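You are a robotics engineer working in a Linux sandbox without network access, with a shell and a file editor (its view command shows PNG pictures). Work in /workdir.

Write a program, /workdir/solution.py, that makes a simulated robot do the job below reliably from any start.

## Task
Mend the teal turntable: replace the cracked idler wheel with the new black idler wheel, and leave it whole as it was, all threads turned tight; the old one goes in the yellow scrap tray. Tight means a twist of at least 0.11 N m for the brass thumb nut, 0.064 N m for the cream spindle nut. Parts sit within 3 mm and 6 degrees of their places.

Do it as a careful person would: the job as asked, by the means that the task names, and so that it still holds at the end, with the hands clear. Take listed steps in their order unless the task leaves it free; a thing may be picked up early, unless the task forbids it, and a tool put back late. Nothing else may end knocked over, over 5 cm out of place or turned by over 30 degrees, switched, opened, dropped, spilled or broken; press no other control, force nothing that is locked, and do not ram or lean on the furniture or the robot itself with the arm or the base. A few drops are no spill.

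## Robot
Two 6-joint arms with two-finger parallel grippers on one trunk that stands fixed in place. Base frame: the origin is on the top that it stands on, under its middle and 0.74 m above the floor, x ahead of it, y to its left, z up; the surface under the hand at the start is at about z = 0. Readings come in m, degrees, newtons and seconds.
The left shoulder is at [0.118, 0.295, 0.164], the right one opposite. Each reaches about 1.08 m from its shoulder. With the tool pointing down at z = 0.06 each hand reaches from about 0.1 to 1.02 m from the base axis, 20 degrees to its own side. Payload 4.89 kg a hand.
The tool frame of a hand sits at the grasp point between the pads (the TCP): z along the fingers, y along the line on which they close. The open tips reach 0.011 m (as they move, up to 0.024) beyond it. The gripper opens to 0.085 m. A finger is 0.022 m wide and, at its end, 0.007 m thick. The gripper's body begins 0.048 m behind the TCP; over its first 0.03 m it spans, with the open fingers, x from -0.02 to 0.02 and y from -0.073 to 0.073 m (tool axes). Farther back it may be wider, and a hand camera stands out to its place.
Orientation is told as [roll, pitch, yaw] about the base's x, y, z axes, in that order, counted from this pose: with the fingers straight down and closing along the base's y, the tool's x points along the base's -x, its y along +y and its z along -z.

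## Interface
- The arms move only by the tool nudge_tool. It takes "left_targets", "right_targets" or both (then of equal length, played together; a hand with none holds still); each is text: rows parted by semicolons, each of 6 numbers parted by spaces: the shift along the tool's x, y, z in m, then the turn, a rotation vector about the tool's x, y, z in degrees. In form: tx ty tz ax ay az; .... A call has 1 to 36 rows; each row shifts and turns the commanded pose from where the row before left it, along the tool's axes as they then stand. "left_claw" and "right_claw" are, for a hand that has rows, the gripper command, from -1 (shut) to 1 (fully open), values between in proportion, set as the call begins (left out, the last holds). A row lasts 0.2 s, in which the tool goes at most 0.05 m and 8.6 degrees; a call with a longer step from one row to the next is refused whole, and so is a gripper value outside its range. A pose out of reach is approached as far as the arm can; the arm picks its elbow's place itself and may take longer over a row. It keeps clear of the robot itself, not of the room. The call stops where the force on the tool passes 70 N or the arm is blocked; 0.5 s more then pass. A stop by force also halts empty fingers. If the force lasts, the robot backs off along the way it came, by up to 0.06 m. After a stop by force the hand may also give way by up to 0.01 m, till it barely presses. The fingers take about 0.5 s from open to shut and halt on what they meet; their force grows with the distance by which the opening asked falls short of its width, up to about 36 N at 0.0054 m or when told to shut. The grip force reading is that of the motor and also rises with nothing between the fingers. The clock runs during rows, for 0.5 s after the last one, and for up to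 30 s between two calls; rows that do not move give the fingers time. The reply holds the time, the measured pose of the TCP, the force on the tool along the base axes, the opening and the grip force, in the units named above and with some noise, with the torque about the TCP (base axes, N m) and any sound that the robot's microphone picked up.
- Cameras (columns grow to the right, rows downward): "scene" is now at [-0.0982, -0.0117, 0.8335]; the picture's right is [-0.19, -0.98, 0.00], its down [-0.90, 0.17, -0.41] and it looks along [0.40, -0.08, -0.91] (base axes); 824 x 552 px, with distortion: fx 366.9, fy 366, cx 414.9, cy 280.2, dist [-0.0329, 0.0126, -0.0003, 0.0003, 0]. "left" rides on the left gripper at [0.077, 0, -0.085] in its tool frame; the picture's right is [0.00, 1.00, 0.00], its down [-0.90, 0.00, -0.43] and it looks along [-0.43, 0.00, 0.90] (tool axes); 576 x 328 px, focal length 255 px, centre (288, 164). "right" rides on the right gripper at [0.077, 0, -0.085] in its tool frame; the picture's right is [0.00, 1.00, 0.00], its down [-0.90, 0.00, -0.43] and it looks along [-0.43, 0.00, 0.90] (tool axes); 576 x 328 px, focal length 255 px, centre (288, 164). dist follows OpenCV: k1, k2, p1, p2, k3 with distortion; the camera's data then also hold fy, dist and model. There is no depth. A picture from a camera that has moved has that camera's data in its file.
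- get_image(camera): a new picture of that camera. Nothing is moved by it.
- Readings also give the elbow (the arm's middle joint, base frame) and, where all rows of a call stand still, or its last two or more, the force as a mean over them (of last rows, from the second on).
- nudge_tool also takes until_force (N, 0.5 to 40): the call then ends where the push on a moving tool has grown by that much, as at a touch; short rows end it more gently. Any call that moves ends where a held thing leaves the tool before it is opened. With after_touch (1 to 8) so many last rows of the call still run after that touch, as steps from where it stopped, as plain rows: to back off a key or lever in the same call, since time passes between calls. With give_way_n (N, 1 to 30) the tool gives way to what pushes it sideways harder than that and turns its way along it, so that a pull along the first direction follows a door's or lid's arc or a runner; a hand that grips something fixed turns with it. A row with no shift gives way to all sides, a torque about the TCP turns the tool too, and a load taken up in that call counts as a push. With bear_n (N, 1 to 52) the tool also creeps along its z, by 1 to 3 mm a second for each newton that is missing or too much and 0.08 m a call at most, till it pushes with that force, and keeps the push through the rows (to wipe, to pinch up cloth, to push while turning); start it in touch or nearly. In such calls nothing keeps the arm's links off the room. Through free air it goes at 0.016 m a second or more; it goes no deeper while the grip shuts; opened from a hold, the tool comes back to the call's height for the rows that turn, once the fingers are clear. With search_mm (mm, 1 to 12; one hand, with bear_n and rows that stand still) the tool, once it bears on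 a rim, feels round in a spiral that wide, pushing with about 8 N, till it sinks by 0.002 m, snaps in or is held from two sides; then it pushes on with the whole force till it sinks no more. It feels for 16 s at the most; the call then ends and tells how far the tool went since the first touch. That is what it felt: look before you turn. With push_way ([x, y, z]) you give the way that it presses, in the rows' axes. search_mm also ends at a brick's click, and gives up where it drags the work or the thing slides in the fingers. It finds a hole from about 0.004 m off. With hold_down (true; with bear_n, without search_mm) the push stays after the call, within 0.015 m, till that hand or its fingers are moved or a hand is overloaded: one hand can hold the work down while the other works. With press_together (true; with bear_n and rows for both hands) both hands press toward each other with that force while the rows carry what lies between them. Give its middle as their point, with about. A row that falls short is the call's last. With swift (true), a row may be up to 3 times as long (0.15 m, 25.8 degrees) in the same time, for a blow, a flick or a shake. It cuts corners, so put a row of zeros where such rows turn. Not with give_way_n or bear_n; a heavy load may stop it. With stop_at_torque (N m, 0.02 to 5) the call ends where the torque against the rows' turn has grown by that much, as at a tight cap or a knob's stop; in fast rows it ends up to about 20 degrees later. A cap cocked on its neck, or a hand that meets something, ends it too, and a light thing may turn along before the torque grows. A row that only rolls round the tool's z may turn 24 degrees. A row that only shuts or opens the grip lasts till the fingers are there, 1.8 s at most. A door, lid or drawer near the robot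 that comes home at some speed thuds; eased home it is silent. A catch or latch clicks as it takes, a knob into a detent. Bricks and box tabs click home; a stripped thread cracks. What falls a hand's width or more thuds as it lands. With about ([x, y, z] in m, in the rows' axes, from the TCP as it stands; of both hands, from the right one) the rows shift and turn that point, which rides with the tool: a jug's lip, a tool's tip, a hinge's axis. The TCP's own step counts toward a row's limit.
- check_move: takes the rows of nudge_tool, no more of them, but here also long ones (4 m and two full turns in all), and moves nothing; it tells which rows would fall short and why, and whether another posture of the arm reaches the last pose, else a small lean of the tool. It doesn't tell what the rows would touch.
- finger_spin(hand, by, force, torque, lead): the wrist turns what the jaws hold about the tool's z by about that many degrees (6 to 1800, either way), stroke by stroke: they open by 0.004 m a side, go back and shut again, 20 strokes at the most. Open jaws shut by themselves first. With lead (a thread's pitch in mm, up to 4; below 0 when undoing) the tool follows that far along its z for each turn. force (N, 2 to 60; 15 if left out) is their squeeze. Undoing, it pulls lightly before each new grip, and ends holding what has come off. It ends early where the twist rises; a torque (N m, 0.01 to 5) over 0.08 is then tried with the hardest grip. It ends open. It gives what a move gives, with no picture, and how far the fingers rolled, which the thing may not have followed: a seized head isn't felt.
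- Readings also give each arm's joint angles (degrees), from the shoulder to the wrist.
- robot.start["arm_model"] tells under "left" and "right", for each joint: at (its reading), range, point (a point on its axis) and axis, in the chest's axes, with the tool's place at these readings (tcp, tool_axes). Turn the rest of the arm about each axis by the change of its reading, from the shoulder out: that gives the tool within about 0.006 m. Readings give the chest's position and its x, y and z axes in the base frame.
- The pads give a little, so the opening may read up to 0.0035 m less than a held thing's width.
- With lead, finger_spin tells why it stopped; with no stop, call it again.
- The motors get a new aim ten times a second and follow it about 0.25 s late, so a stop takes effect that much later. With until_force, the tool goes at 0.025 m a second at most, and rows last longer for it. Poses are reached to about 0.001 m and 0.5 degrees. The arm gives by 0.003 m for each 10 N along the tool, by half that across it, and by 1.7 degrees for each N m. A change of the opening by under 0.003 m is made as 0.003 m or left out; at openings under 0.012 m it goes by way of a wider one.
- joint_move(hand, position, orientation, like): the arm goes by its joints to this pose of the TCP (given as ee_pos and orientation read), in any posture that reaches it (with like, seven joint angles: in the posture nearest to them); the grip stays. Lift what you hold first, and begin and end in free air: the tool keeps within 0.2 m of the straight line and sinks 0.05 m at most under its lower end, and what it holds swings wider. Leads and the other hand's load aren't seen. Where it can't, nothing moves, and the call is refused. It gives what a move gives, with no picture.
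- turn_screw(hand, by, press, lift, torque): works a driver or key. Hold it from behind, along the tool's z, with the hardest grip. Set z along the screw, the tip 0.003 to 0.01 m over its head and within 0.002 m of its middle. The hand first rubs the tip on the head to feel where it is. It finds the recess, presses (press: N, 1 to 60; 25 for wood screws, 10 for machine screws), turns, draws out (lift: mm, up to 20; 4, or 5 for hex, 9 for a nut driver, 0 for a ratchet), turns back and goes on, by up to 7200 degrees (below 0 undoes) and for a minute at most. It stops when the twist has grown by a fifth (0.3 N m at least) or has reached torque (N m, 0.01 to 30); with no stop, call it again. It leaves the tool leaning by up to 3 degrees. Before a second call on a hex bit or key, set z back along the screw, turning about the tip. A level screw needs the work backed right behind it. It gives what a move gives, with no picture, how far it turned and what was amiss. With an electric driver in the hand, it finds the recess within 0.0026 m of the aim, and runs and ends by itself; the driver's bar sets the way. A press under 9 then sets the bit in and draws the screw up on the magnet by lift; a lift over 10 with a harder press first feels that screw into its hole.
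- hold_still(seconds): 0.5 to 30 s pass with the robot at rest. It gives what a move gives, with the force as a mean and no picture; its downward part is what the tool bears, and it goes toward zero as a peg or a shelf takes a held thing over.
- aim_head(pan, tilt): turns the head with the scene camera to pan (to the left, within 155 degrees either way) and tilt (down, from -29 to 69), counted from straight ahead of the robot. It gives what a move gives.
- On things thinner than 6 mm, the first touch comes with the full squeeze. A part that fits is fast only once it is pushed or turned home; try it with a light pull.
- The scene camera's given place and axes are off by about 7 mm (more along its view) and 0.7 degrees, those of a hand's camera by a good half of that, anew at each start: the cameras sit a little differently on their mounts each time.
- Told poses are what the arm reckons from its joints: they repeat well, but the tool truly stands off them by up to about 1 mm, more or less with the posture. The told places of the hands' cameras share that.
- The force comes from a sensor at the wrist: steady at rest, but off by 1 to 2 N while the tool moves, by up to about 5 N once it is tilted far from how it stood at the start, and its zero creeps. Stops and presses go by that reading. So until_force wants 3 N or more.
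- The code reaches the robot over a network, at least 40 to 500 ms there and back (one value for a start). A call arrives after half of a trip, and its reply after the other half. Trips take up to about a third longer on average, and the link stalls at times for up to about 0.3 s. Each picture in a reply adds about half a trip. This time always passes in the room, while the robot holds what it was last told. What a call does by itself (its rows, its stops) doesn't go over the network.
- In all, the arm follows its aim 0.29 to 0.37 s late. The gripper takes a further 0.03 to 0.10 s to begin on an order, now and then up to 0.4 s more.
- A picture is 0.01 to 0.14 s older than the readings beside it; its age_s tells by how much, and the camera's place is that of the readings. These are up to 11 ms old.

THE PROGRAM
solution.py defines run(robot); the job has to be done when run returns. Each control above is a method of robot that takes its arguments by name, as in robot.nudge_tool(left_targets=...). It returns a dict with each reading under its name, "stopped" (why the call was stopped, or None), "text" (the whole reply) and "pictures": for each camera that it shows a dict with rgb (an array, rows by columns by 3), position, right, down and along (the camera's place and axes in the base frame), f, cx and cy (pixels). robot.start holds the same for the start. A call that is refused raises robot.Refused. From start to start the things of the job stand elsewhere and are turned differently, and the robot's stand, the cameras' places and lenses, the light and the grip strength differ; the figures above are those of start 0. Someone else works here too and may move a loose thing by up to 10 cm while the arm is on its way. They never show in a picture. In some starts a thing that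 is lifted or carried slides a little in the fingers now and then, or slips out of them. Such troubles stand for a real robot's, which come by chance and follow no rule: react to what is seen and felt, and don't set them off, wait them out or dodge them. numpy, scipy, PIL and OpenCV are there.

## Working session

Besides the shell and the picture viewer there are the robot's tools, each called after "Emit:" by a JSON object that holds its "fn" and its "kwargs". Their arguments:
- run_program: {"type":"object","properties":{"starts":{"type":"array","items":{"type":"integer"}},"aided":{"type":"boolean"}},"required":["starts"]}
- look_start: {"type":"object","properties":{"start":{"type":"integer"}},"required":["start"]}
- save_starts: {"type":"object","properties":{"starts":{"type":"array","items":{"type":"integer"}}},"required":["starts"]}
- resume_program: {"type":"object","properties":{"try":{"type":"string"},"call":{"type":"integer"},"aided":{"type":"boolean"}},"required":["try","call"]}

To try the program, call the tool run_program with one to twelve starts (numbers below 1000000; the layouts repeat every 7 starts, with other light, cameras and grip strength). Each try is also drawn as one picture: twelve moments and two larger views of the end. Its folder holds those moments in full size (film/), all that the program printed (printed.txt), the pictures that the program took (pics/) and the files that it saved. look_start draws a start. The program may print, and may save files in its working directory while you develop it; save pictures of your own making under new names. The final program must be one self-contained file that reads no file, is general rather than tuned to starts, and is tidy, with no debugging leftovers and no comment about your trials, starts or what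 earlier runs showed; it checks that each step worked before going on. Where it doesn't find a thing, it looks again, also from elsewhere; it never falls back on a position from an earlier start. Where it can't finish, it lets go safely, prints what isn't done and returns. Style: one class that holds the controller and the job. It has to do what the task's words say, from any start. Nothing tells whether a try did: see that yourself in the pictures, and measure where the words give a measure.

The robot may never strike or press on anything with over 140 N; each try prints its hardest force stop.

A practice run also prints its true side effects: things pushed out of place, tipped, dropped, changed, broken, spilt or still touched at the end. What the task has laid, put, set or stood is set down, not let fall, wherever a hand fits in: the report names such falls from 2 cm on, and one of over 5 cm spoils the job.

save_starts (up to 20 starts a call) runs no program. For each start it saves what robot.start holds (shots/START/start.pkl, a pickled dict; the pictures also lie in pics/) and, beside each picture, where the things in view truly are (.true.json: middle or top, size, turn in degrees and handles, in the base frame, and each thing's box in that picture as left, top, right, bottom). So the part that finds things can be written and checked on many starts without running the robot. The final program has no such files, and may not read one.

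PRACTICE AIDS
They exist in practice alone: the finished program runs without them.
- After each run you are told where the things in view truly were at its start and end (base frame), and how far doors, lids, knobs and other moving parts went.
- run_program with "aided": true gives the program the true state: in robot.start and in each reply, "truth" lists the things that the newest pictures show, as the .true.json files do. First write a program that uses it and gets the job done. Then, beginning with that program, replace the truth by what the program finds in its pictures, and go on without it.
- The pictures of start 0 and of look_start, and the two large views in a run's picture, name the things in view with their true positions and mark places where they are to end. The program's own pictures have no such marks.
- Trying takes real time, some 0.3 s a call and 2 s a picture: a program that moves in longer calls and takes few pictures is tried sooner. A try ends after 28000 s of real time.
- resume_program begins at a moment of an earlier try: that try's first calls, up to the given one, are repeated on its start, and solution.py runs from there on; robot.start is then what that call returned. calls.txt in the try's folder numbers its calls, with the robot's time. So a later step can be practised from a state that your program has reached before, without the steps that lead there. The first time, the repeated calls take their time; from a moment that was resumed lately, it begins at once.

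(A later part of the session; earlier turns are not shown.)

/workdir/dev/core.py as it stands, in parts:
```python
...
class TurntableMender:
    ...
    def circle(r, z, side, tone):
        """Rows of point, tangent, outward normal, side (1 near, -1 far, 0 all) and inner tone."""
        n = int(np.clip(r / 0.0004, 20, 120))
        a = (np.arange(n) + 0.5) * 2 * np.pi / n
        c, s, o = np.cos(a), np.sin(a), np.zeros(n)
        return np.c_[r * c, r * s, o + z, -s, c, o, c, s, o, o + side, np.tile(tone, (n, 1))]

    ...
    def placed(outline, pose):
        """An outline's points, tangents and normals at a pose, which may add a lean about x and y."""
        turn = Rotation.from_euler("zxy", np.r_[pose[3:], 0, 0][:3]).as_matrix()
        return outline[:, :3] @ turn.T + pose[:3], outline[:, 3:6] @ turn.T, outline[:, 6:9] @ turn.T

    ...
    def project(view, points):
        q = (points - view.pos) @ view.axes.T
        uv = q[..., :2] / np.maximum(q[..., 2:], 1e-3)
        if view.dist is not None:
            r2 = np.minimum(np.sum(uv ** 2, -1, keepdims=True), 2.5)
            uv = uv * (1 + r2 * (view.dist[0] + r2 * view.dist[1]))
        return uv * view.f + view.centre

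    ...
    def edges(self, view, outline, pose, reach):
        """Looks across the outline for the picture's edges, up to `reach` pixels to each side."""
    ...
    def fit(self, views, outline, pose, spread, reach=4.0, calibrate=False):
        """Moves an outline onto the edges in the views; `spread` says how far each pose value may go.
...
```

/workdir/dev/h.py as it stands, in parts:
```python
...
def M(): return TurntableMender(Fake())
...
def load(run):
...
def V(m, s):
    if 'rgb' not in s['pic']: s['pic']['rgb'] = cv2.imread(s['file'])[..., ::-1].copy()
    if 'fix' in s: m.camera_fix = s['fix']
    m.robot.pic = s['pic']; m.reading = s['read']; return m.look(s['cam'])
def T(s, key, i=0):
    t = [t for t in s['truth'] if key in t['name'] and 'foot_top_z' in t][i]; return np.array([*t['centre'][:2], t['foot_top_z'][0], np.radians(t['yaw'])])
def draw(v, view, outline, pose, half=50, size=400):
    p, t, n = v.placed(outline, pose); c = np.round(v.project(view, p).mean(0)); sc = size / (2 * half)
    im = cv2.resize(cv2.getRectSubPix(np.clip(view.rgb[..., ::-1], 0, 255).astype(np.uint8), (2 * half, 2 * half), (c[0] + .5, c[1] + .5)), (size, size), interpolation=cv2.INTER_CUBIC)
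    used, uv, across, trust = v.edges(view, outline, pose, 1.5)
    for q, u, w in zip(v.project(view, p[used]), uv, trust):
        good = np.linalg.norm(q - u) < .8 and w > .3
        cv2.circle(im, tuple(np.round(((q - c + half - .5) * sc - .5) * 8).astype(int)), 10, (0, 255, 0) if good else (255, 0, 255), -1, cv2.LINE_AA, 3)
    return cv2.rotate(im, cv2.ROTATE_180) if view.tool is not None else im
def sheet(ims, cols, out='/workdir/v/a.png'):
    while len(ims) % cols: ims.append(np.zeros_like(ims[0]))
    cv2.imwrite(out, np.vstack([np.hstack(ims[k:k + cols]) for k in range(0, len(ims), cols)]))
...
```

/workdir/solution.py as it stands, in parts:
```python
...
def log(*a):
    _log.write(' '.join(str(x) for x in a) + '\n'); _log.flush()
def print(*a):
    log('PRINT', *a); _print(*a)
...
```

Emit:
{"fn": "run_program", "kwargs": {"starts": [14,15,16,17,18,19,20,21,22,23], "aided": true}}

```text
start 14: the program ran to its end; ended at 1120 s after 556 calls; force stops 0; side effects: none; picture: runs/014_start14/film.png
truly, at the start (base frame, m): teal turntable middle [0.209, 0.067, 0.062], turned -97.0 degrees; black idler wheel middle [0.037, -0.232, 0.024], turned -101.0 degrees; turntable platter middle [0.213, 0.105, 0.081], turned -97.0 degrees; red centre ring middle [0.213, 0.105, 0.101], turned -97.0 degrees; cream spindle nut middle [0.213, 0.105, 0.119], turned -97.0 degrees; yellow scrap tray top [0.23, -0.192, 0.004], turned -113.0 degrees; turntable leaflet middle [0.457, 0.027, 0.133], turned -88.0 degrees; orange flannel middle [0.596, 0.442, 0.007], its own corners [[0.685, 0.589, 0.001], [0.535, 0.593, 0.001], [0.523, 0.293, 0.001], [0.622, 0.293, 0.021]], 40% lying open; red bead middle [0.51, -0.4, 0.014], turned -8.0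 degrees
truly, at the end (base frame, m): teal turntable middle [0.209, 0.067, 0.062], turned -97.0 degrees; turntable platter middle [0.213, 0.105, 0.081], turned -98.0 degrees; red centre ring middle [0.213, 0.105, 0.101], turned -101.0 degrees; cream spindle nut middle [0.213, 0.105, 0.119], turned -168.0 degrees; cracked idler wheel middle [0.23, -0.192, 0.012], turned -135.0 degrees; yellow scrap tray top [0.23, -0.192, 0.004], turned -113.0 degrees; turntable leaflet middle [0.457, 0.027, 0.133], turned -88.0 degrees; yellow scrap tray middle [0.23, -0.192, 0.013], turned -113.0 degrees
The turntable is mended.

start 15: the program ran to its end; ended at 1176 s after 598 calls; force stops 0; side effects: none; picture: runs/014_start15/film.png
truly, at the start (base frame, m): teal turntable middle [0.194, 0.004, 0.062], turned -91.0 degrees; black idler wheel middle [0.082, -0.247, 0.024], turned -84.0 degrees; turntable platter middle [0.195, 0.042, 0.081], turned -91.0 degrees; red centre ring middle [0.195, 0.042, 0.101], turned -91.0 degrees; cream spindle nut middle [0.195, 0.042, 0.119], turned -91.0 degrees; yellow scrap tray top [0.238, -0.29, 0.004], turned -93.0 degrees; red bead middle [0.51, -0.4, 0.014], turned -8.0 degrees; turntable leaflet middle [0.434, 0.023, 0.133], turned -93.0 degrees; orange flannel middle [0.596, 0.442, 0.007], its own corners [[0.685, 0.589, 0.001], [0.535, 0.593, 0.001], [0.523, 0.293, 0.001], [0.622, 0.293, 0.021]], 40% lying open
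truly, at the end (base frame, m): teal turntable middle [0.193, 0.004, 0.062], turned -91.0 degrees; turntable platter middle [0.194, 0.042, 0.081], turned -91.0 degrees; red centre ring middle [0.194, 0.042, 0.101], turned -92.0 degrees; cream spindle nut middle [0.194, 0.042, 0.119], turned -151.0 degrees; cracked idler wheel middle [0.238, -0.29, 0.012], turned -136.0 degrees; yellow scrap tray top [0.238, -0.29, 0.004], turned -93.0 degrees; turntable leaflet middle [0.434, 0.023, 0.133], turned -93.0 degrees; spare part board middle [0.082, -0.247, 0.013], turned -84.0 degrees; yellow scrap tray middle [0.238, -0.29, 0.013], turned -93.0 degrees
The turntable is mended.

start 16: the program ran to its end; ended at 1470 s after 657 calls; force stops 0; side effects: none; picture: runs/014_start16/film.png
truly, at the start (base frame, m): teal turntable middle [0.2, 0.015, 0.062], turned -94.0 degrees; black idler wheel middle [0.074, -0.262, 0.024], turned -102.0 degrees; turntable platter middle [0.203, 0.052, 0.081], turned -94.0 degrees; red centre ring middle [0.203, 0.052, 0.101], turned -94.0 degrees; cream spindle nut middle [0.203, 0.052, 0.119], turned -94.0 degrees; yellow scrap tray top [0.245, -0.25, 0.004], turned -121.0 degrees; turntable leaflet middle [0.447, 0.028, 0.133], turned -87.0 degrees; red bead middle [0.51, -0.4, 0.014], turned -8.0 degrees; orange flannel middle [0.596, 0.442, 0.007], its own corners [[0.685, 0.589, 0.001], [0.535, 0.593, 0.001], [0.523, 0.293, 0.001], [0.622, 0.293, 0.021]], 40% lying open
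truly, at the end (base frame, m): teal turntable middle [0.2, 0.015, 0.062], turned -94.0 degrees; turntable platter middle [0.203, 0.054, 0.081], turned -94.0 degrees; red centre ring middle [0.203, 0.053, 0.101], turned -94.0 degrees; cream spindle nut middle [0.203, 0.053, 0.119], turned -156.0 degrees; cracked idler wheel middle [0.246, -0.25, 0.012], turned -135.0 degrees; yellow scrap tray top [0.245, -0.25, 0.004], turned -121.0 degrees; turntable leaflet middle [0.447, 0.028, 0.133], turned -87.0 degrees; yellow scrap tray middle [0.245, -0.25, 0.013], turned -121.0 degrees
Trying again: the platter slipped out of the fingers.
The turntable is mended.

start 17: the program ran to its end; ended at 1085 s after 563 calls; force stops 0; side effects: none; picture: runs/014_start17/film.png
truly, at the start (base frame, m): teal turntable middle [0.184, 0.075, 0.062], turned -94.0 degrees; black idler wheel middle [0.064, -0.22, 0.024], turned -93.0 degrees; turntable platter middle [0.187, 0.113, 0.081], turned -94.0 degrees; red centre ring middle [0.187, 0.113, 0.101], turned -94.0 degrees; cream spindle nut middle [0.187, 0.113, 0.119], turned -94.0 degrees; yellow scrap tray top [0.256, -0.213, 0.004], turned -98.0 degrees; turntable leaflet middle [0.452, 0.059, 0.133], turned -83.0 degrees; orange flannel middle [0.596, 0.442, 0.007], its own corners [[0.685, 0.589, 0.001], [0.535, 0.593, 0.001], [0.523, 0.293, 0.001], [0.622, 0.293, 0.021]], 40% lying open; yellow scrap tray middle [0.256, -0.213, 0.013], turned -98.0 degrees
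truly, at the end (base frame, m): teal turntable middle [0.183, 0.076, 0.062], turned -94.0 degrees; turntable platter middle [0.185, 0.115, 0.081], turned -94.0 degrees; red centre ring middle [0.185, 0.115, 0.101], turned -93.0 degrees; cream spindle nut middle [0.185, 0.114, 0.119], turned -158.0 degrees; cracked idler wheel middle [0.254, -0.214, 0.012], turned -135.0 degrees; yellow scrap tray top [0.256, -0.213, 0.004], turned -98.0 degrees; turntable leaflet middle [0.452, 0.059, 0.133], turned -83.0 degrees; yellow scrap tray middle [0.256, -0.213, 0.013], turned -98.0 degrees
The turntable is mended.

start 18: the program ran to its end; ended at 1044 s after 558 calls; force stops 0; side effects: none; picture: runs/014_start18/film.png
truly, at the start (base frame, m): teal turntable middle [0.196, 0.037, 0.062], turned -96.0 degrees; black idler wheel middle [0.029, -0.266, 0.024], turned -70.0 degrees; turntable platter middle [0.2, 0.075, 0.081], turned -96.0 degrees; red centre ring middle [0.2, 0.075, 0.101], turned -96.0 degrees; cream spindle nut middle [0.2, 0.075, 0.119], turned -96.0 degrees; yellow scrap tray top [0.255, -0.22, 0.004], turned -88.0 degrees; turntable leaflet middle [0.444, 0.014, 0.133], turned -90.0 degrees; orange flannel middle [0.596, 0.442, 0.007], its own corners [[0.685, 0.589, 0.001], [0.535, 0.593, 0.001], [0.523, 0.293, 0.001], [0.622, 0.293, 0.021]], 40% lying open; red bead middle [0.51, -0.4, 0.014], turned -8.0 degrees; yellow scrap tray middle [0.255, -0.22, 0.013], turned -88.0 degrees
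truly, at the end (base frame, m): teal turntable middle [0.195, 0.038, 0.062], turned -96.0 degrees; turntable platter middle [0.199, 0.076, 0.081], turned -95.0 degrees; red centre ring middle [0.199, 0.076, 0.101], turned -96.0 degrees; cream spindle nut middle [0.199, 0.076, 0.119], turned -161.0 degrees; cracked idler wheel middle [0.255, -0.219, 0.012], turned -135.0 degrees; yellow scrap tray top [0.255, -0.22, 0.004], turned -88.0 degrees; turntable leaflet middle [0.444, 0.014, 0.133], turned -90.0 degrees; yellow scrap tray middle [0.255, -0.22, 0.013], turned -88.0 degrees
The turntable is mended.

start 19: the program ran to its end; ended at 1295 s after 632 calls; force stops 0; side effects: none; picture: runs/014_start19/film.png
truly, at the start (base frame, m): teal turntable middle [0.199, 0.056, 0.062], turned -93.0 degrees; black idler wheel middle [0.038, -0.204, 0.024], turned -89.0 degrees; turntable platter middle [0.201, 0.094, 0.081], turned -93.0 degrees; red centre ring middle [0.201, 0.094, 0.101], turned -93.0 degrees; cream spindle nut middle [0.201, 0.094, 0.119], turned -93.0 degrees; yellow scrap tray top [0.256, -0.282, 0.004], turned -106.0 degrees; orange flannel middle [0.596, 0.442, 0.007], its own corners [[0.685, 0.589, 0.001], [0.535, 0.593, 0.001], [0.523, 0.293, 0.001], [0.622, 0.293, 0.021]], 40% lying open; turntable leaflet middle [0.45, 0.005, 0.133], turned -91.0 degrees; red bead middle [0.51, -0.4, 0.014], turned -8.0 degrees; yellow scrap tray middle [0.256, -0.282, 0.013], turned -106.0 degrees
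truly, at the end (base frame, m): teal turntable middle [0.198, 0.057, 0.062], turned -93.0 degrees; turntable platter middle [0.2, 0.095, 0.081], turned -94.0 degrees; red centre ring middle [0.201, 0.095, 0.101], turned -93.0 degrees; cream spindle nut middle [0.2, 0.095, 0.119], turned -159.0 degrees; cracked idler wheel middle [0.255, -0.283, 0.012], turned -135.0 degrees; yellow scrap tray top [0.256, -0.282, 0.004], turned -106.0 degrees; turntable leaflet middle [0.45, 0.005, 0.133], turned -91.0 degrees; spare part board middle [0.038, -0.204, 0.013], turned -89.0 degrees
The turntable is mended.

start 20: the program ran to its end; ended at 1198 s after 579 calls; force stops 0; side effects: none; picture: runs/014_start20/film.png
truly, at the start (base frame, m): teal turntable middle [0.203, 0.062, 0.062], turned -95.0 degrees; black idler wheel middle [0.067, -0.214, 0.024], turned -94.0 degrees; turntable platter middle [0.206, 0.1, 0.081], turned -95.0 degrees; red centre ring middle [0.206, 0.1, 0.101], turned -95.0 degrees; cream spindle nut middle [0.206, 0.1, 0.119], turned -95.0 degrees; yellow scrap tray top [0.25, -0.288, 0.004], turned -78.0 degrees; orange flannel middle [0.596, 0.442, 0.007], its own corners [[0.685, 0.589, 0.001], [0.535, 0.593, 0.001], [0.523, 0.293, 0.001], [0.622, 0.293, 0.021]], 40% lying open; turntable leaflet middle [0.454, 0.035, 0.133], turned -95.0 degrees; red bead middle [0.51, -0.4, 0.014], turned -8.0 degrees
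truly, at the end (base frame, m): teal turntable middle [0.203, 0.063, 0.062], turned -94.0 degrees; turntable platter middle [0.205, 0.101, 0.081], turned -96.0 degrees; red centre ring middle [0.205, 0.101, 0.101], turned -103.0 degrees; cream spindle nut middle [0.206, 0.101, 0.119], turned -164.0 degrees; cracked idler wheel middle [0.25, -0.288, 0.012], turned -135.0 degrees; yellow scrap tray top [0.25, -0.288, 0.004], turned -78.0 degrees; turntable leaflet middle [0.454, 0.035, 0.133], turned -95.0 degrees
The turntable is mended.

start 21: the program ran to its end; ended at 1143 s after 574 calls; force stops 0; side effects: none; picture: runs/014_start21/film.png
truly, at the start (base frame, m): teal turntable middle [0.209, 0.067, 0.062], turned -97.0 degrees; black idler wheel middle [0.037, -0.232, 0.024], turned -101.0 degrees; turntable platter middle [0.213, 0.105, 0.081], turned -97.0 degrees; red centre ring middle [0.213, 0.105, 0.101], turned -97.0 degrees; cream spindle nut middle [0.213, 0.105, 0.119], turned -97.0 degrees; yellow scrap tray top [0.23, -0.192, 0.004], turned -113.0 degrees; turntable leaflet middle [0.457, 0.027, 0.133], turned -88.0 degrees; orange flannel middle [0.596, 0.442, 0.007], its own corners [[0.685, 0.589, 0.001], [0.535, 0.593, 0.001], [0.523, 0.293, 0.001], [0.622, 0.293, 0.021]], 40% lying open; red bead middle [0.51, -0.4, 0.014], turned -8.0 degrees; yellow scrap tray middle [0.23, -0.192, 0.013], turned -113.0 degrees
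truly, at the end (base frame, m): teal turntable middle [0.208, 0.069, 0.062], turned -96.0 degrees; turntable platter middle [0.212, 0.106, 0.081], turned -97.0 degrees; red centre ring middle [0.212, 0.107, 0.101], turned -96.0 degrees; cream spindle nut middle [0.212, 0.107, 0.119], turned -171.0 degrees; cracked idler wheel middle [0.229, -0.193, 0.012], turned -135.0 degrees; yellow scrap tray top [0.23, -0.192, 0.004], turned -113.0 degrees; turntable leaflet middle [0.457, 0.027, 0.133], turned -88.0 degrees; yellow scrap tray middle [0.23, -0.192, 0.013], turned -113.0 degrees
The turntable is mended.

start 22: the program ran to its end; ended at 1173 s after 559 calls; force stops 0; side effects: none; picture: runs/014_start22/film.png
truly, at the start (base frame, m): teal turntable middle [0.194, 0.004, 0.062], turned -91.0 degrees; black idler wheel middle [0.082, -0.247, 0.024], turned -84.0 degrees; turntable platter middle [0.195, 0.042, 0.081], turned -91.0 degrees; red centre ring middle [0.195, 0.042, 0.101], turned -91.0 degrees; cream spindle nut middle [0.195, 0.042, 0.119], turned -91.0 degrees; yellow scrap tray top [0.238, -0.29, 0.004], turned -93.0 degrees; turntable leaflet middle [0.434, 0.023, 0.133], turned -93.0 degrees; red bead middle [0.51, -0.4, 0.014], turned -8.0 degrees; orange flannel middle [0.596, 0.442, 0.007], its own corners [[0.685, 0.589, 0.001], [0.535, 0.593, 0.001], [0.523, 0.293, 0.001], [0.622, 0.293, 0.021]], 40% lying open
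truly, at the end (base frame, m): teal turntable middle [0.194, 0.004, 0.062], turned -91.0 degrees; turntable platter middle [0.195, 0.042, 0.081], turned -92.0 degrees; red centre ring middle [0.194, 0.042, 0.101], turned -92.0 degrees; cream spindle nut middle [0.195, 0.042, 0.119], turned -150.0 degrees; cracked idler wheel middle [0.238, -0.29, 0.012], turned -135.0 degrees; yellow scrap tray top [0.238, -0.29, 0.004], turned -93.0 degrees; turntable leaflet middle [0.434, 0.023, 0.133], turned -93.0 degrees; spare part board middle [0.082, -0.247, 0.013], turned -84.0 degrees; yellow scrap tray middle [0.238, -0.29, 0.013], turned -93.0 degrees
The turntable is mended.

start 23: the program ran to its end; ended at 1076 s after 555 calls; force stops 0; side effects: none; picture: runs/014_start23/film.png
truly, at the start (base frame, m): teal turntable middle [0.2, 0.015, 0.062], turned -94.0 degrees; black idler wheel middle [0.074, -0.262, 0.024], turned -102.0 degrees; turntable platter middle [0.203, 0.053, 0.081], turned -94.0 degrees; red centre ring middle [0.203, 0.053, 0.101], turned -94.0 degrees; cream spindle nut middle [0.203, 0.053, 0.119], turned -94.0 degrees; yellow scrap tray top [0.246, -0.25, 0.004], turned -121.0 degrees; red bead middle [0.51, -0.4, 0.014], turned -8.0 degrees; turntable leaflet middle [0.447, 0.029, 0.133], turned -87.0 degrees; orange flannel middle [0.596, 0.442, 0.007], its own corners [[0.685, 0.589, 0.001], [0.535, 0.593, 0.001], [0.523, 0.293, 0.001], [0.622, 0.293, 0.021]], 40% lying open
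truly, at the end (base frame, m): teal turntable middle [0.2, 0.016, 0.062], turned -94.0 degrees; turntable platter middle [0.203, 0.054, 0.081], turned -94.0 degrees; red centre ring middle [0.203, 0.054, 0.101], turned -94.0 degrees; cream spindle nut middle [0.203, 0.054, 0.119], turned -157.0 degrees; cracked idler wheel middle [0.246, -0.25, 0.012], turned -135.0 degrees; yellow scrap tray top [0.245, -0.25, 0.004], turned -121.0 degrees; turntable leaflet middle [0.447, 0.029, 0.133], turned -87.0 degrees; yellow scrap tray middle [0.245, -0.25, 0.013], turned -121.0 degrees
The turntable is mended.
```

```bash
cd /workdir && cp solution.py dev/sol_014.py && cat > dev/summ.py <<'E'
import sys, re, glob, numpy as np
for d in sorted(glob.glob('/workdir/runs/%s_start*' % sys.argv[1]), key=lambda d: int(d.split('start')[1])):
    L = open(d + '/log.txt').read().split('\n'); out = []; step = ''; tw = []; worst = (0, ''); last_ch = None
    for l in L:
        if l.startswith('==='): step = ' '.join(l.split()[1:4]).replace(' (real', '')
        m = re.match(r'(\d+) t(\d+) (\S+) \[(.*?)\] .* F (\S+) (\S+) (\S+) T (\S+) o(\S+) (\d+)(.*)', l)
        if m:
            F = np.array([float(m[k]) for k in (5, 6, 7)])
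            if np.linalg.norm(F) > worst[0]: worst = (np.linalg.norm(F), m[1] + ' ' + m[3][:22] + ' ' + str(F))
            if m[3].startswith('turn_nut<tighten'): tw.append(m[8].replace('0.', '.'))
            elif tw: out.append('T ' + ' '.join(tw)); tw = []
            rest = m[11].strip()
            if rest and not re.search('changed by as much|torque grew|the force on the tool changed', rest) and not rest.startswith('stopped in row'): out.append('[%s %s: %s]' % (m[1], m[3][:14], rest[:80]))
        if 'fit check_hold' in l:
            m = re.search(r'moved \[(.*?)\] \[(.*?)\] q(\S+)', l); mv = np.array(m[1].split(), float); le = np.array(m[2].split(), float)[1:]
            if np.linalg.norm(mv) > 1.5 or np.linalg.norm(le) > 3 or float(m[3]) < 0.55: out.append('HOLD %s %s %s q%s' % (step, mv, le, m[3]))
        if 'fit locate_seat' in l:
            m = re.search(r'moved \[(.*?)\] .* q(\S+)', l); mv = np.array(m[1].split(), float)
            if np.linalg.norm(mv[:2]) > 1.0 or float(m[2]) < 0.82: out.append('SEAT %s %s q%s' % (step, mv[:2], m[2]))
        if 'fit measure' in l and float(l.split(' q')[-1]) < 0.7: out.append('LOWQ %s %s' % (step, l.split(' q')[-1].strip()))
        if re.search(r'spot .* 0\.(1\d|2\d)\d* \[', l) and step: out.append('WIDE %s %s' % (step, l.split("[", 1)[1][:30]))
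        if l.startswith('PRINT') and 'is mended' not in l: out.append('%s: %s' % (step, l[6:90]))
    print(d.split('/')[-1], 'maxF %.0f %s' % worst, '\n    ' + ' | '.join(out))
E
python3 dev/summ.py 014
```

```text
014_start14 maxF 7 536 turn_nut<screw_tight<p [-0.6  5.6  4.2] 
    T .05 .09 .17 .18 .18 | T .14 .12 .2 .19 .22 | HOLD ON platter [ 0.  -0.8 -7. ] [0.2 0.1] q1.00 | T .09 .12 .14
014_start15 maxF 8 425 insert<put_on<put_on [-1.7  0.4  8.2] 
    WIDE OFF cracked idler '[236.8 -289.3 0.6]'] | HOLD OFF cracked idler [-0.5 -0.2 -4.2] [ 0.8 -0.3] q0.61 | [266 insert<put_on<: the left tool went since the first touch: [0.0006, 0.0007, 0.0001] stopped in ro] | HOLD ON blue keeper [-0.2 -0.  -3.2] [-5.5 -0.1] q0.71 | HOLD ON blue keeper [-0.8  0.2  2. ] [-2.4  1.3] q1.00 | HOLD ON blue keeper [-0.3  0.6 -1.6] [-4.1  0.1] q0.78 | HOLD ON brass thumb [ 0.2  0.  -0.5] [ 2.5 -2.2] q0.86 | T .17 .22 .25 | SEAT ON brass thumb [ 0.2 -0.4] q0.79 | SEAT ON brass thumb [-0.   0.2] q0.80 | HOLD ON brass thumb [-0.   0.1 -2. ] [-4.6 -1.8] q0.53 | [425 insert<put_on<: the left tool went since the first touch: [-0.0001, -0.0003, -0.0004] stopped in] | T .21 .2 .17 | [486 insert<put_on<: the left tool went since the first touch: [-0.0006, -0.0006, 0.0] stopped in row] | HOLD ON platter [-0.7  0.5 -6.1] [-0.2  0.3] q1.00 | T .05 .07 .1 .12 .13
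014_start16 maxF 8 282 insert<put_on<put_on [-1.4 -0.6  8. ] 
    OFF platter: Trying again: the platter slipped out of the fingers. | WIDE OFF platter '[203.0 52.5 52.1]'] | HOLD OFF brass thumb [0.1 0.1 1.6] [-0.5  1. ] q0.82 | [282 insert<put_on<: the left tool went since the first touch: [-0.0003, -0.0007, 0.0] stopped in row] | HOLD ON black idler [-0.5  0.5 -2.6] [ 0.2 -0.3] q0.83 | [296 insert<put_on<: the left tool went since the first touch: [-0.0007, 0.0005, -0.0138] stopped in ] | T -.01 .06 .16 .2 .25 | T .03 .09 .12 .14 -.02 .07 .28 .19 .16 | [493 insert<put_on<: the left tool went since the first touch: [-0.0005, 0.0007, -0.0001] stopped in ] | SEAT ON platter [-0.1  1.1] q0.94 | HOLD ON cream spindle [0.  0.2 1.2] [-13.   -0.2] q0.56 | HOLD ON cream spindle [0.1 0.1 0.8] [-9.3  5.8] q0.57 | HOLD ON cream spindle [-0.1 -0.   0.9] [-8.9  8. ] q0.45 | T -.03 -.01 -.02 -.01 | T .08 .09 .31 .22
014_start17 maxF 6 555 turn_nut<tighten<screw [0.7 5.4 1.9] 
    HOLD OFF brass thumb [-0.3  0.1 -2.1] [-0.5 -1.9] q0.83 | WIDE OFF cracked idler '[253.8 -212.5 1.4]'] | LOWQ OFF cracked idler 0.66 | HOLD ON blue keeper [-0.4  0.5 -1.7] [-3.6 -0.1] q0.79 | T .2 .24 .13 .15 | T .06 .13 .07 .27 .22 .19 | T .09 .12 .13
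014_start18 maxF 6 537 turn_nut<screw_tight<p [4.  3.5 2.4] 
    T .14 .25 .21 .2 | T .17 .23 .12 .14 .21 | T .07 .11 .13 .21
014_start19 maxF 7 360 insert<put_on<put_on [0.2 0.4 6.5] 
    SEAT OFF brass thumb [-0.3 -1. ] q0.95 | SEAT ON black idler [-0.2  0.2] q0.78 | HOLD ON blue keeper [ 0.   0.1 -2.9] [-4.8 -1.5] q0.70 | HOLD ON blue keeper [ 0.  -0.2  1. ] [-2.8 -1.7] q0.98 | HOLD ON blue keeper [ 0.1 -0.1 -4.3] [-7.2 -2.9] q0.82 | HOLD ON blue keeper [ 0.2 -0.3  2.4] [-3.  -1.6] q0.90 | HOLD ON blue keeper [-0.1  0.4 -2.1] [-4.  -1.6] q0.71 | [360 insert<put_on<: the left tool went since the first touch: [0.0007, 0.0019, -0.0001] stopped in r] | T .15 .18 .19 | SEAT ON brass thumb [-0.2 -0.1] q0.80 | T .21 .22 .1 .11 .13 .12 .02 .1 .28 | [530 insert<put_on<: the left tool went since the first touch: [0.0007, 0.0008, -0.0001] stopped in r] | SEAT ON platter [0.8 1.6] q0.89 | T .03 .08 .09 .09 .1
014_start20 maxF 7 559 turn_nut<screw_tight<p [-1.9  5.3  3.9] 
    HOLD OFF platter [ 0.5  0.2 -4.1] [ 0.2 -0.2] q1.00 | WIDE OFF cracked idler '[247.0 -288.6 1.1]'] | LOWQ OFF cracked idler 0.62 | LOWQ OFF cracked idler 0.69 | LOWQ OFF cracked idler 0.64 | [277 insert<put_on<: the left tool went since the first touch: [0.0005, 0.0007, 0.0] stopped in row 2] | HOLD ON blue keeper [-0.1  0.1 -1.9] [-3.7  1. ] q0.75 | T .01 .0 .05 .01 | T .25 .18 .04 .03 .15 | T .07 .09 .02 .12 .21 .18 .18 | HOLD ON platter [ 0.  -0.5 -7. ] [-0.2 -0.1] q0.98 | T .08 .06 .1 .07 .11 .26
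014_start21 maxF 6 336 turn_nut<screw_tight<p [-3.7 -1.2  4. ] 
    HOLD ON blue keeper [ 0.1  0.6 -1.2] [-2.6  1.7] q0.90 | T .06 .17 .25 .26 | HOLD ON brass thumb [ 0.1 -0.   1.6] [-1.6  1.6] q0.59 | T .07 .07 .06 .06 .05 .05 .06 .06 .08 .06 .06 .06 .06 .07 | T .15 .18 .22 | [470 insert<put_on<: the left tool went since the first touch: [-0.0004, 0.0004, -0.0004] stopped in ] | T .16 .18 .6
014_start22 maxF 6 409 turn_nut<screw_tight<p [-1.3  0.3  5.7] 
    HOLD OFF cream spindle [-0.2  0.1 -4.3] [-0.2  0.6] q0.59 | HOLD OFF brass thumb [-0.3 -0.  -1.7] [ 0.4 -2.3] q0.76 | WIDE OFF cracked idler '[237.3 -290.2 0.6]', '[265.2  | HOLD ON blue keeper [-0.2  0.3 -2.3] [-2.7 -0. ] q0.85 | T .17 .18 .16 | T .03 .04 .14 .2 .21 .25 | HOLD ON cream spindle [-0.1 -0.1 -3.2] [-0.2 -0.5] q0.73 | T .11 .12 .35
014_start23 maxF 7 339 turn_nut<screw_tight<p [-1.3  1.4  6.3] 
    HOLD OFF brass thumb [-0.   0.   1.7] [-0.4  0.1] q0.69 | HOLD OFF blue keeper [ 0.4 -0.4 -1.4] [-2.5  0.3] q1.00 | LOWQ OFF cracked idler 0.62 | T .09 .2 .18 .09 .08 .29 | T .1 .2 .21 .22 | T .09 .11 .54
```

```bash
cd /workdir/dev && cat > t15.py <<'E'
from h import *
m = M(); ims = []
parts = {p.name: p for p in (m.spindle_nut, m.ring, m.platter, m.thumb_nuts[0], m.bar, m.old_wheel, m.new_wheel)}
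def held_shots(prefix='014'):
    for d in sorted(glob.glob('/workdir/runs/%s_start*' % prefix)):
        run = d.split('/')[-1]
        for i, s in enumerate(load(run)):
            if s['tag'].startswith('check_hold'):
                name, pose = s['held']
                ts = [t for t in s['truth'] if t['name'].endswith(name) and 'foot_top_z' in t and t['centre'][2] > 0.11]
                yield run, i, s, parts[name], pose, ts[0] if ts else None
if __name__ == '__main__':
    for run, i, s, part, pose, t in held_shots():
        if (part is m.bar and run[-2:] in ('15', '19') and len(ims) < 5) or (part is m.spindle_nut and run[-2:] == '16' and i > 30 and len(ims) < 8) or (part is m.thumb_nuts[0] and run[-2:] == '15' and i > 70 and len(ims) < 8):
            v = V(m, s); v.discs = []
            p, q = m.fit([v], part.outline, np.r_[pose, 0, 0], [0.0005, 0.0005, 0.005, 0, 0.1, 0.1], 16)
            print(run, i, part.name, np.round(pose[:3] * 1000, 1), np.round(p[:3] * 1000, 1), np.round(np.degrees(p[4:]), 1), round(q, 2), t['centre'], t['foot_top_z'], t['tilt'])
            ims.append(draw(m, v, part.outline, p, 90 if part is m.bar else 50, 330))
    sheet(ims, 4)
E
python3 t15.py
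```

```text
014_start15 35 blue keeper bar [267.3  85.9 136.2] [266.8  86.  135.3] [-1.7  0. ] 1.0 [0.268, 0.086, 0.139] [0.136, 0.143] 0
014_start15 58 blue keeper bar [127.3  43.  136.7] [127.1  43.  133.5] [-5.5 -0.1] 0.71 [0.128, 0.043, 0.14] [0.137, 0.143] 0
014_start15 59 blue keeper bar [267.4  86.3 132.4] [266.6  86.6 134.4] [-2.4  1.3] 1.0 [0.268, 0.087, 0.139] [0.135, 0.142] 0
014_start15 66 blue keeper bar [127.4  43.2 136.4] [127.1  43.9 134.8] [-4.1  0.1] 0.78 [0.128, 0.043, 0.14] [0.136, 0.143] 1
014_start15 73 brass thumb nut [126.9  11.9 136. ] [127.1  11.9 135.5] [ 2.5 -2.2] 0.86 [0.128, 0.011, 0.142] [0.136, 0.148] 1
014_start15 86 brass thumb nut [127.2  75.7 135.9] [127.2  75.8 133.9] [-4.6 -1.8] 0.53 [0.128, 0.075, 0.138] [0.132, 0.144] 0
014_start16 100 cream spindle nut [204.   51.9 135.9] [204.   52.1 137.1] [-13.   -0.2] 0.56 [0.204, 0.052, 0.145] [0.136, 0.154] 0
014_start16 101 cream spindle nut [369.  340.2 138. ] [369.1 340.3 136.8] [ 0.6 -0.1] 0.84 [0.369, 0.34, 0.145] [0.136, 0.154] 0
```

View /workdir/v/a.png

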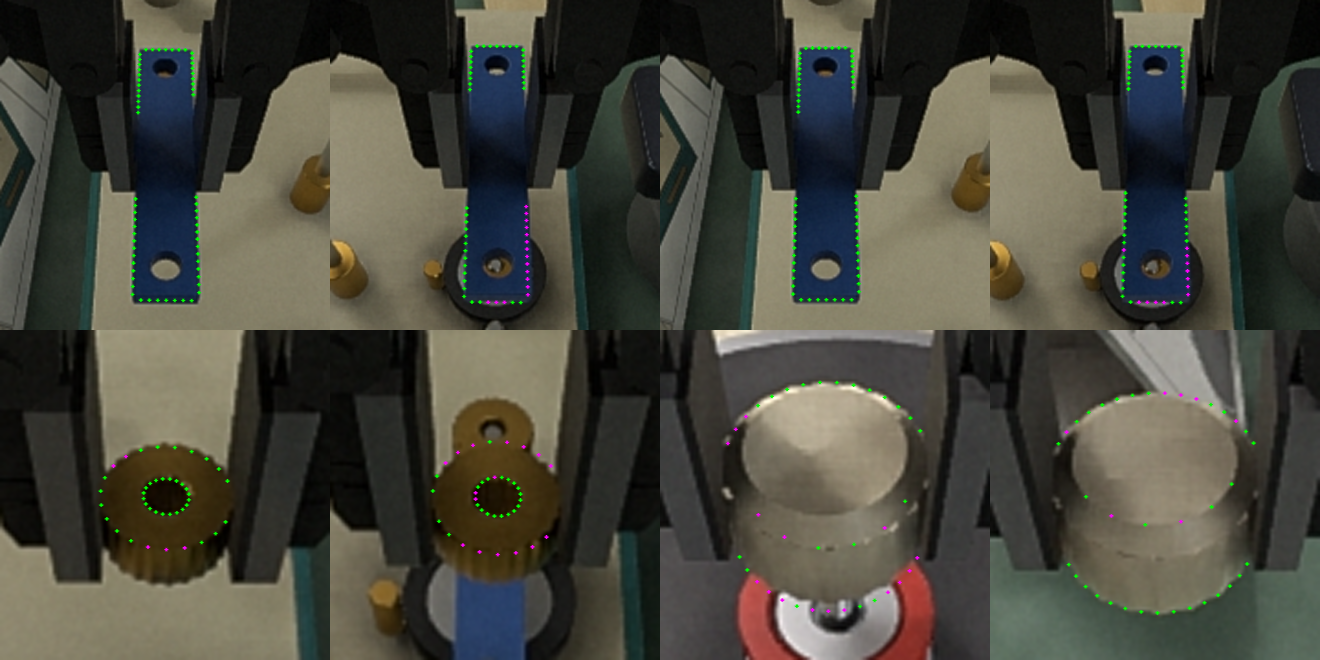

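```bash
cd /workdir/dev && cat > t16.py <<'E'
from t15 import *
res = {}
for run, i, s, part, pose, t in held_shots():
    if t is None: continue
    v = V(m, s); v.discs = []
    tz = (t['centre'][2] - part.height / 2 + t['foot_top_z'][0] + t['foot_top_z'][1] - part.height) / 3
    out = []
    p, q = m.fit([v], part.outline, pose, [0.0004, 0.0004, 0.005, 0], 16); out += [p[2] - tz, q]
    p, q = max((m.fit([v], part.outline, pose - [0, 0, d, 0], [0.0004, 0.0004, 0.002, 0], 4) for d in (-0.002, 0, 0.002, 0.004, 0.006, 0.008, 0.01)), key=lambda f: f[1]); out += [p[2] - tz, q]
    res.setdefault(part.name, []).append([pose[2] - tz] + out + [t['tilt'], np.linalg.norm(pose[:2] - t['centre'][:2])])
    s['pic'].pop('rgb')
for k, a in res.items():
    a = np.array(a); print(k, len(a), 'slides', np.round(1000 * a[np.abs(a[:, 0]) > 0.002, 0], 1), 'tilt max', a[:, 5].max(), 'xy max %.1f' % (1000 * a[:, 6].max()))
    for j in (1, 3): print('    err mean %.1f sd %.1f max %.1f  q min %.2f med %.2f' % (1000 * a[:, j].mean(), 1000 * a[:, j].std(), 1000 * np.abs(a[:, j]).max(), a[:, j + 1].min(), np.median(a[:, j + 1])))
E
python3 t16.py; cd ..; for x in "15 480 490" "19 526 535" "16 278 298" "21 467 474"; do set -- $x; echo; awk -v a=$2 -v b=$3 '$1+0>=a && $1+0<=b {on=1} $1+0>b {on=0} on' runs/014_start$1/log.txt | grep -v -E "  pic|travel|fit locate_seat" | sed 's/<put_on<put_on//' | cut -c1-140; done
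```

```text
cream spindle nut 24 slides [2.  4.3 3.9] tilt max 1.0 xy max 1.7
    err mean 0.4 sd 0.3 max 1.2  q min 0.58 med 0.67
    err mean 0.4 sd 0.3 max 1.3  q min 0.58 med 0.68
red centre ring 20 slides [] tilt max 1.0 xy max 1.9
    err mean 0.1 sd 0.3 max 0.7  q min 0.62 med 0.70
    err mean 0.1 sd 0.4 max 0.8  q min 0.62 med 0.71
platter 21 slides [7.1 6.2 3.8 6.9] tilt max 1.0 xy max 1.3
    err mean 0.0 sd 0.3 max 0.6  q min 0.82 med 1.00
    err mean 0.0 sd 0.3 max 0.6  q min 0.84 med 1.00
brass thumb nut 40 slides [3.9] tilt max 1.0 xy max 1.4
    err mean 0.5 sd 0.5 max 1.4  q min 0.57 med 0.73
    err mean 0.3 sd 0.5 max 1.3  q min 0.57 med 0.75
blue keeper bar 26 slides [-3.3 -2.8 -4. ] tilt max 1.0 xy max 1.9
    err mean 0.1 sd 0.5 max 1.6  q min 0.57 med 0.92
    err mean -0.3 sd 1.2 max 3.1  q min 0.62 med 0.94
cracked idler wheel 10 slides [3.9] tilt max 1.0 xy max 1.4
    err mean -0.2 sd 0.4 max 0.8  q min 0.56 med 0.60
    err mean -0.3 sd 0.3 max 0.8  q min 0.57 med 0.61
black idler wheel 11 slides [2.7] tilt max 1.0 xy max 1.9
    err mean -0.0 sd 0.2 max 0.4  q min 0.66 med 0.76
    err mean -0.0 sd 0.2 max 0.5  q min 0.66 med 0.77

     fit check_hold<insert<put_on [194.0 42.3 144.5] moved [-0.2 -0.4 -0.3] [-91.1   0.1   0.1] q1.00 
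482 t953 approach<insert<put_on [194.4 41.8 183.1] -0.1 0.2 -91.1 j-40 F -0.1 -0.8 -3.0 T 0.04 o24.0 31
483 t954 approach<insert<put_on [193.9 41.8 179.2] -0.1 0.1 -91.1 j-40 F -0.4 -0.7 -3.1 T 0.02 o24.0 32
484 t956 approach<insert<put_on [193.8 41.9 179.4] 0.4 -0.3 -91.1 j-40 F -0.7 -0.9 -3.7 T 0.01 o24.0 32
485 t960 insert [193.5 42.0 126.3] 0.4 -0.3 -91.1 j-40 F 0.0 -1.2 -2.1 T 0.03 o24.0 32 stopped in row 21 (left hand): the force on the tool 
486 t966 insert [192.9 41.4 126.2] 0.6 0.3 -91.0 j-40 F -1.6 -1.4 4.1 T -0.01 o24.0 32 the left tool went since the first touch: [-0.0006, -
487 t970 lift<insert<put_on [192.8 41.2 178.5] 0.6 0.2 -91.1 j-40 F -0.2 -0.6 -4.1 T 0.01 o24.0 31
488 t971 rise<lift<insert [191.9 40.6 215.3] 0.6 0.3 -91.0 j-39 F -0.1 -1.0 -4.2 T 0.01 o24.0 32
     fit check_hold<insert<put_on [193.2 42.9 140.6] moved [-0.7 0.5 -6.1] [-91.1  -0.2   0.3] q1.00 

     fit check_hold<insert<put_on [199.8 94.0 146.5] moved [0.2 -0.1 -0.2] [-94.    0.2  -0.6] q0.99 
527 t1078 approach<insert<put_on [199.8 92.8 184.3] 0.2 0.0 -94.0 j-49 F 0.6 -0.3 -3.1 T -0.01 o24.0 39
528 t1080 approach<insert<put_on [200.5 90.4 178.9] -0.3 0.0 -94.0 j-49 F 0.8 -0.7 -3.3 T -0.01 o24.0 39
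529 t1084 insert [200.7 91.2 140.9] 0.0 0.2 -94.0 j-49 F 0.9 0.4 -3.1 T -0.02 o24.0 39 stopped in row 16 (left hand): the force on the tool 
530 t1093 insert [201.6 92.3 120.5] -0.4 -0.6 -94.5 j-50 F 1.9 3.0 1.6 T -0.01 o24.0 39 the left tool went since the first touch: [0.0007, 0
531 t1095 release<insert<put_on [201.5 92.4 120.5] -0.3 -0.6 -94.5 j-50 F 0.7 0.1 0.1 T -0.03 o33.6 0
532 t1096 release<insert<put_on [200.9 92.5 137.4] -0.3 -0.6 -94.5 j-50 F 0.3 -0.3 -0.2 T -0.02 o33.6 0

278 t650 approach<insert<put_on [136.4 56.4 96.8] 0.2 0.2 -49.8 j7 F -0.5 -0.3 0.4 T 0.0 o43.6 38
279 t652 approach<insert<put_on [136.3 57.3 96.3] -0.1 -0.2 -49.8 j7 F -0.9 -0.6 -0.2 T -0.05 o43.6 38
280 t654 approach<insert<put_on [136.0 56.7 97.1] -0.2 0.4 -49.4 j8 F -0.6 -0.7 0.0 T -0.04 o43.6 38
281 t658 insert [136.1 57.5 78.8] -0.2 0.4 -49.4 j7 F -0.6 -0.3 0.9 T -0.03 o43.6 38 stopped in row 15 (left hand): the force on the tool ch
282 t663 insert [135.8 56.8 79.0] 0.1 0.4 -49.3 j8 F -1.4 -0.6 8.0 T 0.0 o43.6 38 the left tool went since the first touch: [-0.0003, -0.000
283 t666 lift<insert<put_on [135.8 57.0 95.3] 0.1 0.5 -49.3 j8 F -0.6 -0.7 -0.7 T -0.02 o43.6 38
284 t667 rise<lift<insert [135.9 56.2 162.6] 0.2 0.5 -49.3 j8 F -0.9 -0.4 -0.6 T -0.02 o43.6 38
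     fit check_hold<insert<put_on [135.7 57.4 135.1] moved [-0.5 0.5 -2.6] [-49.4   0.2  -0.3] q0.83 
290 t678 approach<insert<put_on [136.2 56.6 104.0] 0.3 0.2 -49.4 j8 F -0.6 -0.4 0.4 T -0.03 o43.6 38
291 t679 approach<insert<put_on [135.8 56.9 99.9] 0.0 -0.2 -49.9 j7 F -0.5 -0.5 0.5 T -0.02 o43.6 38
292 t681 approach<insert<put_on [136.6 57.0 99.0] 0.0 -0.2 -49.9 j7 F -1.0 -0.6 0.2 T -0.02 o43.6 38
293 t683 approach<insert<put_on [137.3 56.4 99.5] -0.1 0.5 -49.4 j7 F -0.5 -0.5 0.0 T -0.02 o43.6 37
294 t684 approach<insert<put_on [136.4 56.4 99.8] 0.0 -0.2 -49.4 j8 F -0.8 -0.4 0.2 T -0.03 o43.6 38
295 t687 insert [136.5 56.5 92.5] 0.0 -0.2 -49.4 j8 F -0.9 0.0 1.4 T -0.01 o43.6 38 stopped in row 8 (left hand): the force on the tool chan
296 t691 insert [135.6 57.0 78.8] 0.1 -0.1 -49.9 j7 F -1.3 1.1 5.3 T -0.02 o43.6 38 the left tool went since the first touch: [-0.0007, 0.00
297 t693 release<insert<put_on [135.6 57.0 78.8] 0.1 -0.1 -49.9 j7 F -0.9 -0.3 0.7 T -0.02 o52.5 0
298 t694 release<insert<put_on [135.8 57.0 97.8] 0.1 -0.2 -49.9 j7 F -0.7 -0.8 -0.4 T -0.03 o52.5 0

467 t930 approach<insert<put_on [212.1 105.8 183.6] -0.1 0.3 -96.8 j-55 F -0.2 -0.7 -3.9 T 0.05 o23.9 41
468 t931 approach<insert<put_on [212.0 105.3 179.8] 0.0 -0.1 -96.7 j-55 F -0.3 -0.8 -2.5 T 0.06 o23.9 41
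469 t935 insert [212.2 106.1 135.2] 0.0 -0.1 -96.8 j-55 F -1.0 0.4 -4.1 T 0.05 o23.9 41 stopped in row 17 (left hand): the force on the tool
470 t947 insert [211.8 106.3 120.4] -0.4 -0.3 -96.8 j-56 F -0.7 1.2 2.7 T 0.06 o23.9 41 the left tool went since the first touch: [-0.0004, 
471 t949 release<insert<put_on [211.8 106.3 120.3] -0.4 -0.3 -96.8 j-56 F -0.1 -0.4 0.4 T 0.06 o33.7 0
472 t950 release<insert<put_on [211.7 106.6 137.5] -0.3 -0.3 -96.8 j-56 F 0.1 -1.1 -0.3 T 0.04 o33.7 0
```

```bash
cd /workdir && grep -E "===|fit locate_seat|LOCATED (brass|platter|black|blue).*fitted" runs/014_start19/log.txt | sed -n '/ON black/,$p' | sed 's/<put_on//g; s/<locate<locate//' | cut -c1-150; cd dev; cat > t17.py <<'E'
from h import *
m = M(); S = load('014_start19')
idx = [i for i, s in enumerate(S) if s['tag'].startswith('two_views<locate_seat')]
pl = [i for i, s in enumerate(S) if s['tag'].startswith('check_hold') and s['held'][0] == 'platter'][-1]
idx = [i for i in idx if i < pl][-2:]; print(idx)
views = [V(m, S[i]) for i in idx]
t = T(S[idx[0]], 'teal'); print(t); p = np.array([0.2, 0.094, 0, t[3]])
p, q = m.fit(views, m.deck, p, [0.005, 0.005, 0.001, 0.05], 16); print(p, q)
ims = []
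for v in views:
    im = cv2.resize(np.clip(v.rgb[..., ::-1], 0, 255).astype(np.uint8), None, fx=2, fy=2, interpolation=cv2.INTER_CUBIC)
    P = m.placed(m.deck, p)[0]; used, uv, across, trust = m.edges(v, m.deck, p, 1.5)
    for q_, u, w in zip(m.project(v, P[used]), uv, trust):
        cv2.circle(im, tuple(np.round(q_ * 2 + .5).astype(int)), 2, (0, 255, 0) if np.linalg.norm(q_ - u) < .8 and w > .3 else (255, 0, 255), -1)
    ims.append(im)
sheet(ims, 1)
E
python3 t17.py
```

```text
=== ON black idler wheel (real 1375 s)
     fit locate_seat<insert [201.0 91.5 0.1] moved [0.2 0.0 -0.1] [-93.9] q0.82 
     fit locate_seat [200.8 91.7 0.2] moved [-0.2 0.2 0.1] [-94.] q0.78 
     fit locate_seat [200.9 91.6 0.0] moved [-0.4 -0.8 0.0] [-94.] q0.89 
     LOCATED black idler wheel [134.1 95.9 52.0] fitted off seat [-0.1 -0.3 0.0] [([0.134, 0.097], [0.052, 0.068], 0)]
=== ON blue keeper bar (real 1496 s)
     fit locate_seat<insert [201.2 91.6 0.4] moved [0.3 0.0 0.4] [-93.9] q0.97 
     fit locate_seat<insert [201.2 91.3 0.3] moved [-0.0 -0.2 -0.1] [-94.] q0.89 
     fit locate_seat<insert [201.1 91.6 0.5] moved [-0.1 0.2 0.1] [-94.] q0.98 
     fit locate_seat<insert [201.0 91.3 0.1] moved [-0.1 -0.3 -0.4] [-94.] q0.93 
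     fit locate_seat<insert [201.1 91.3 0.3] moved [0.2 0.0 0.2] [-93.9] q0.98 
     fit locate_seat [201.0 91.4 0.5] moved [-0.2 0.1 0.2] [-94.] q0.92 
     LOCATED blue keeper bar [134.3 97.2 68.5] fitted off seat [-0.0 1.1 0.0] [([0.134, 0.099], [0.069, 0.075], 0)]
=== ON brass thumb nut (real 1826 s)
     fit locate_seat<insert [201.4 91.2 0.2] moved [0.5 -0.3 -0.2] [-94.] q0.94 
     fit locate_seat [201.4 91.3 0.0] moved [-0.0 0.1 -0.2] [-94.] q0.95 
     LOCATED brass thumb nut [132.7 64.2 80.0] fitted off seat [0.1 0.2 5.5] [([0.271, 0.055], [0.046, 0.058], 0), ([0.132, 0.066], [0.08, 0.092], 0)]
     fit locate_seat [201.2 91.2 -0.2] moved [-0.2 -0.1 -0.2] [-94.] q0.80 
     fit locate_seat [201.4 91.3 0.1] moved [0.2 -0.9 0.1] [-94.] q0.90 
     LOCATED brass thumb nut [132.5 64.4 74.6] fitted off seat [-0.1 0.4 0.1] [([0.271, 0.055], [0.046, 0.058], 0), ([0.132, 0.066], [0.074, 0.086], 0
=== ON brass thumb nut (real 2226 s)
     fit locate_seat<insert [200.7 91.8 0.5] moved [-0.8 0.6 0.5] [-94.] q0.96 
     fit locate_seat [200.7 91.7 0.6] moved [0.0 -0.1 0.1] [-94.] q0.92 
     LOCATED brass thumb nut [136.5 128.0 80.0] fitted off seat [0.2 -0.2 5.5] [([0.136, 0.13], [0.08, 0.092], 0), ([0.132, 0.066], [0.074, 0.086], 0)
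     fit locate_seat [200.5 91.7 0.5] moved [-0.2 -0.0 -0.1] [-94.] q0.89 
     LOCATED brass thumb nut [135.8 128.3 74.9] fitted off seat [-0.3 0.1 0.4] [([0.136, 0.13], [0.074, 0.086], 0), ([0.132, 0.066], [0.074, 0.086], 0
=== ON platter (real 2633 s)
     fit locate_seat [201.3 93.2 0.2] moved [0.8 1.6 -0.3] [-94.1] q0.89 
     LOCATED platter [201.3 93.2 52.0] fitted off seat [0.0 0.0 0.0] [([0.201, 0.095], [0.052, 0.109], 0)]
=== ON red centre ring (real 2770 s)
     fit locate_seat<insert [201.3 93.2 0.1] moved [-0.0 -0.0 -0.2] [-94.1] q0.86 
     fit locate_seat [201.3 93.1 0.1] moved [0.0 -0.1 0.1] [-94.] q0.88 
=== ON cream spindle nut (real 2872 s)
     fit locate_seat<insert [201.1 93.3 -0.0] moved [-0.2 0.2 -0.1] [-94.] q0.88 
     fit locate_seat [201.0 93.4 0.2] moved [-0.1 0.1 0.2] [-94.] q0.89 
     fit locate_seat [200.8 93.6 0.2] moved [-0.2 0.1 -0.0] [-93.9] q0.90 
[101, 102]
[ 0.198      0.056      0.        -1.6231562]
[ 0.20046707  0.09165158  0.00049279 -1.64036115] 0.8952752711342983
```

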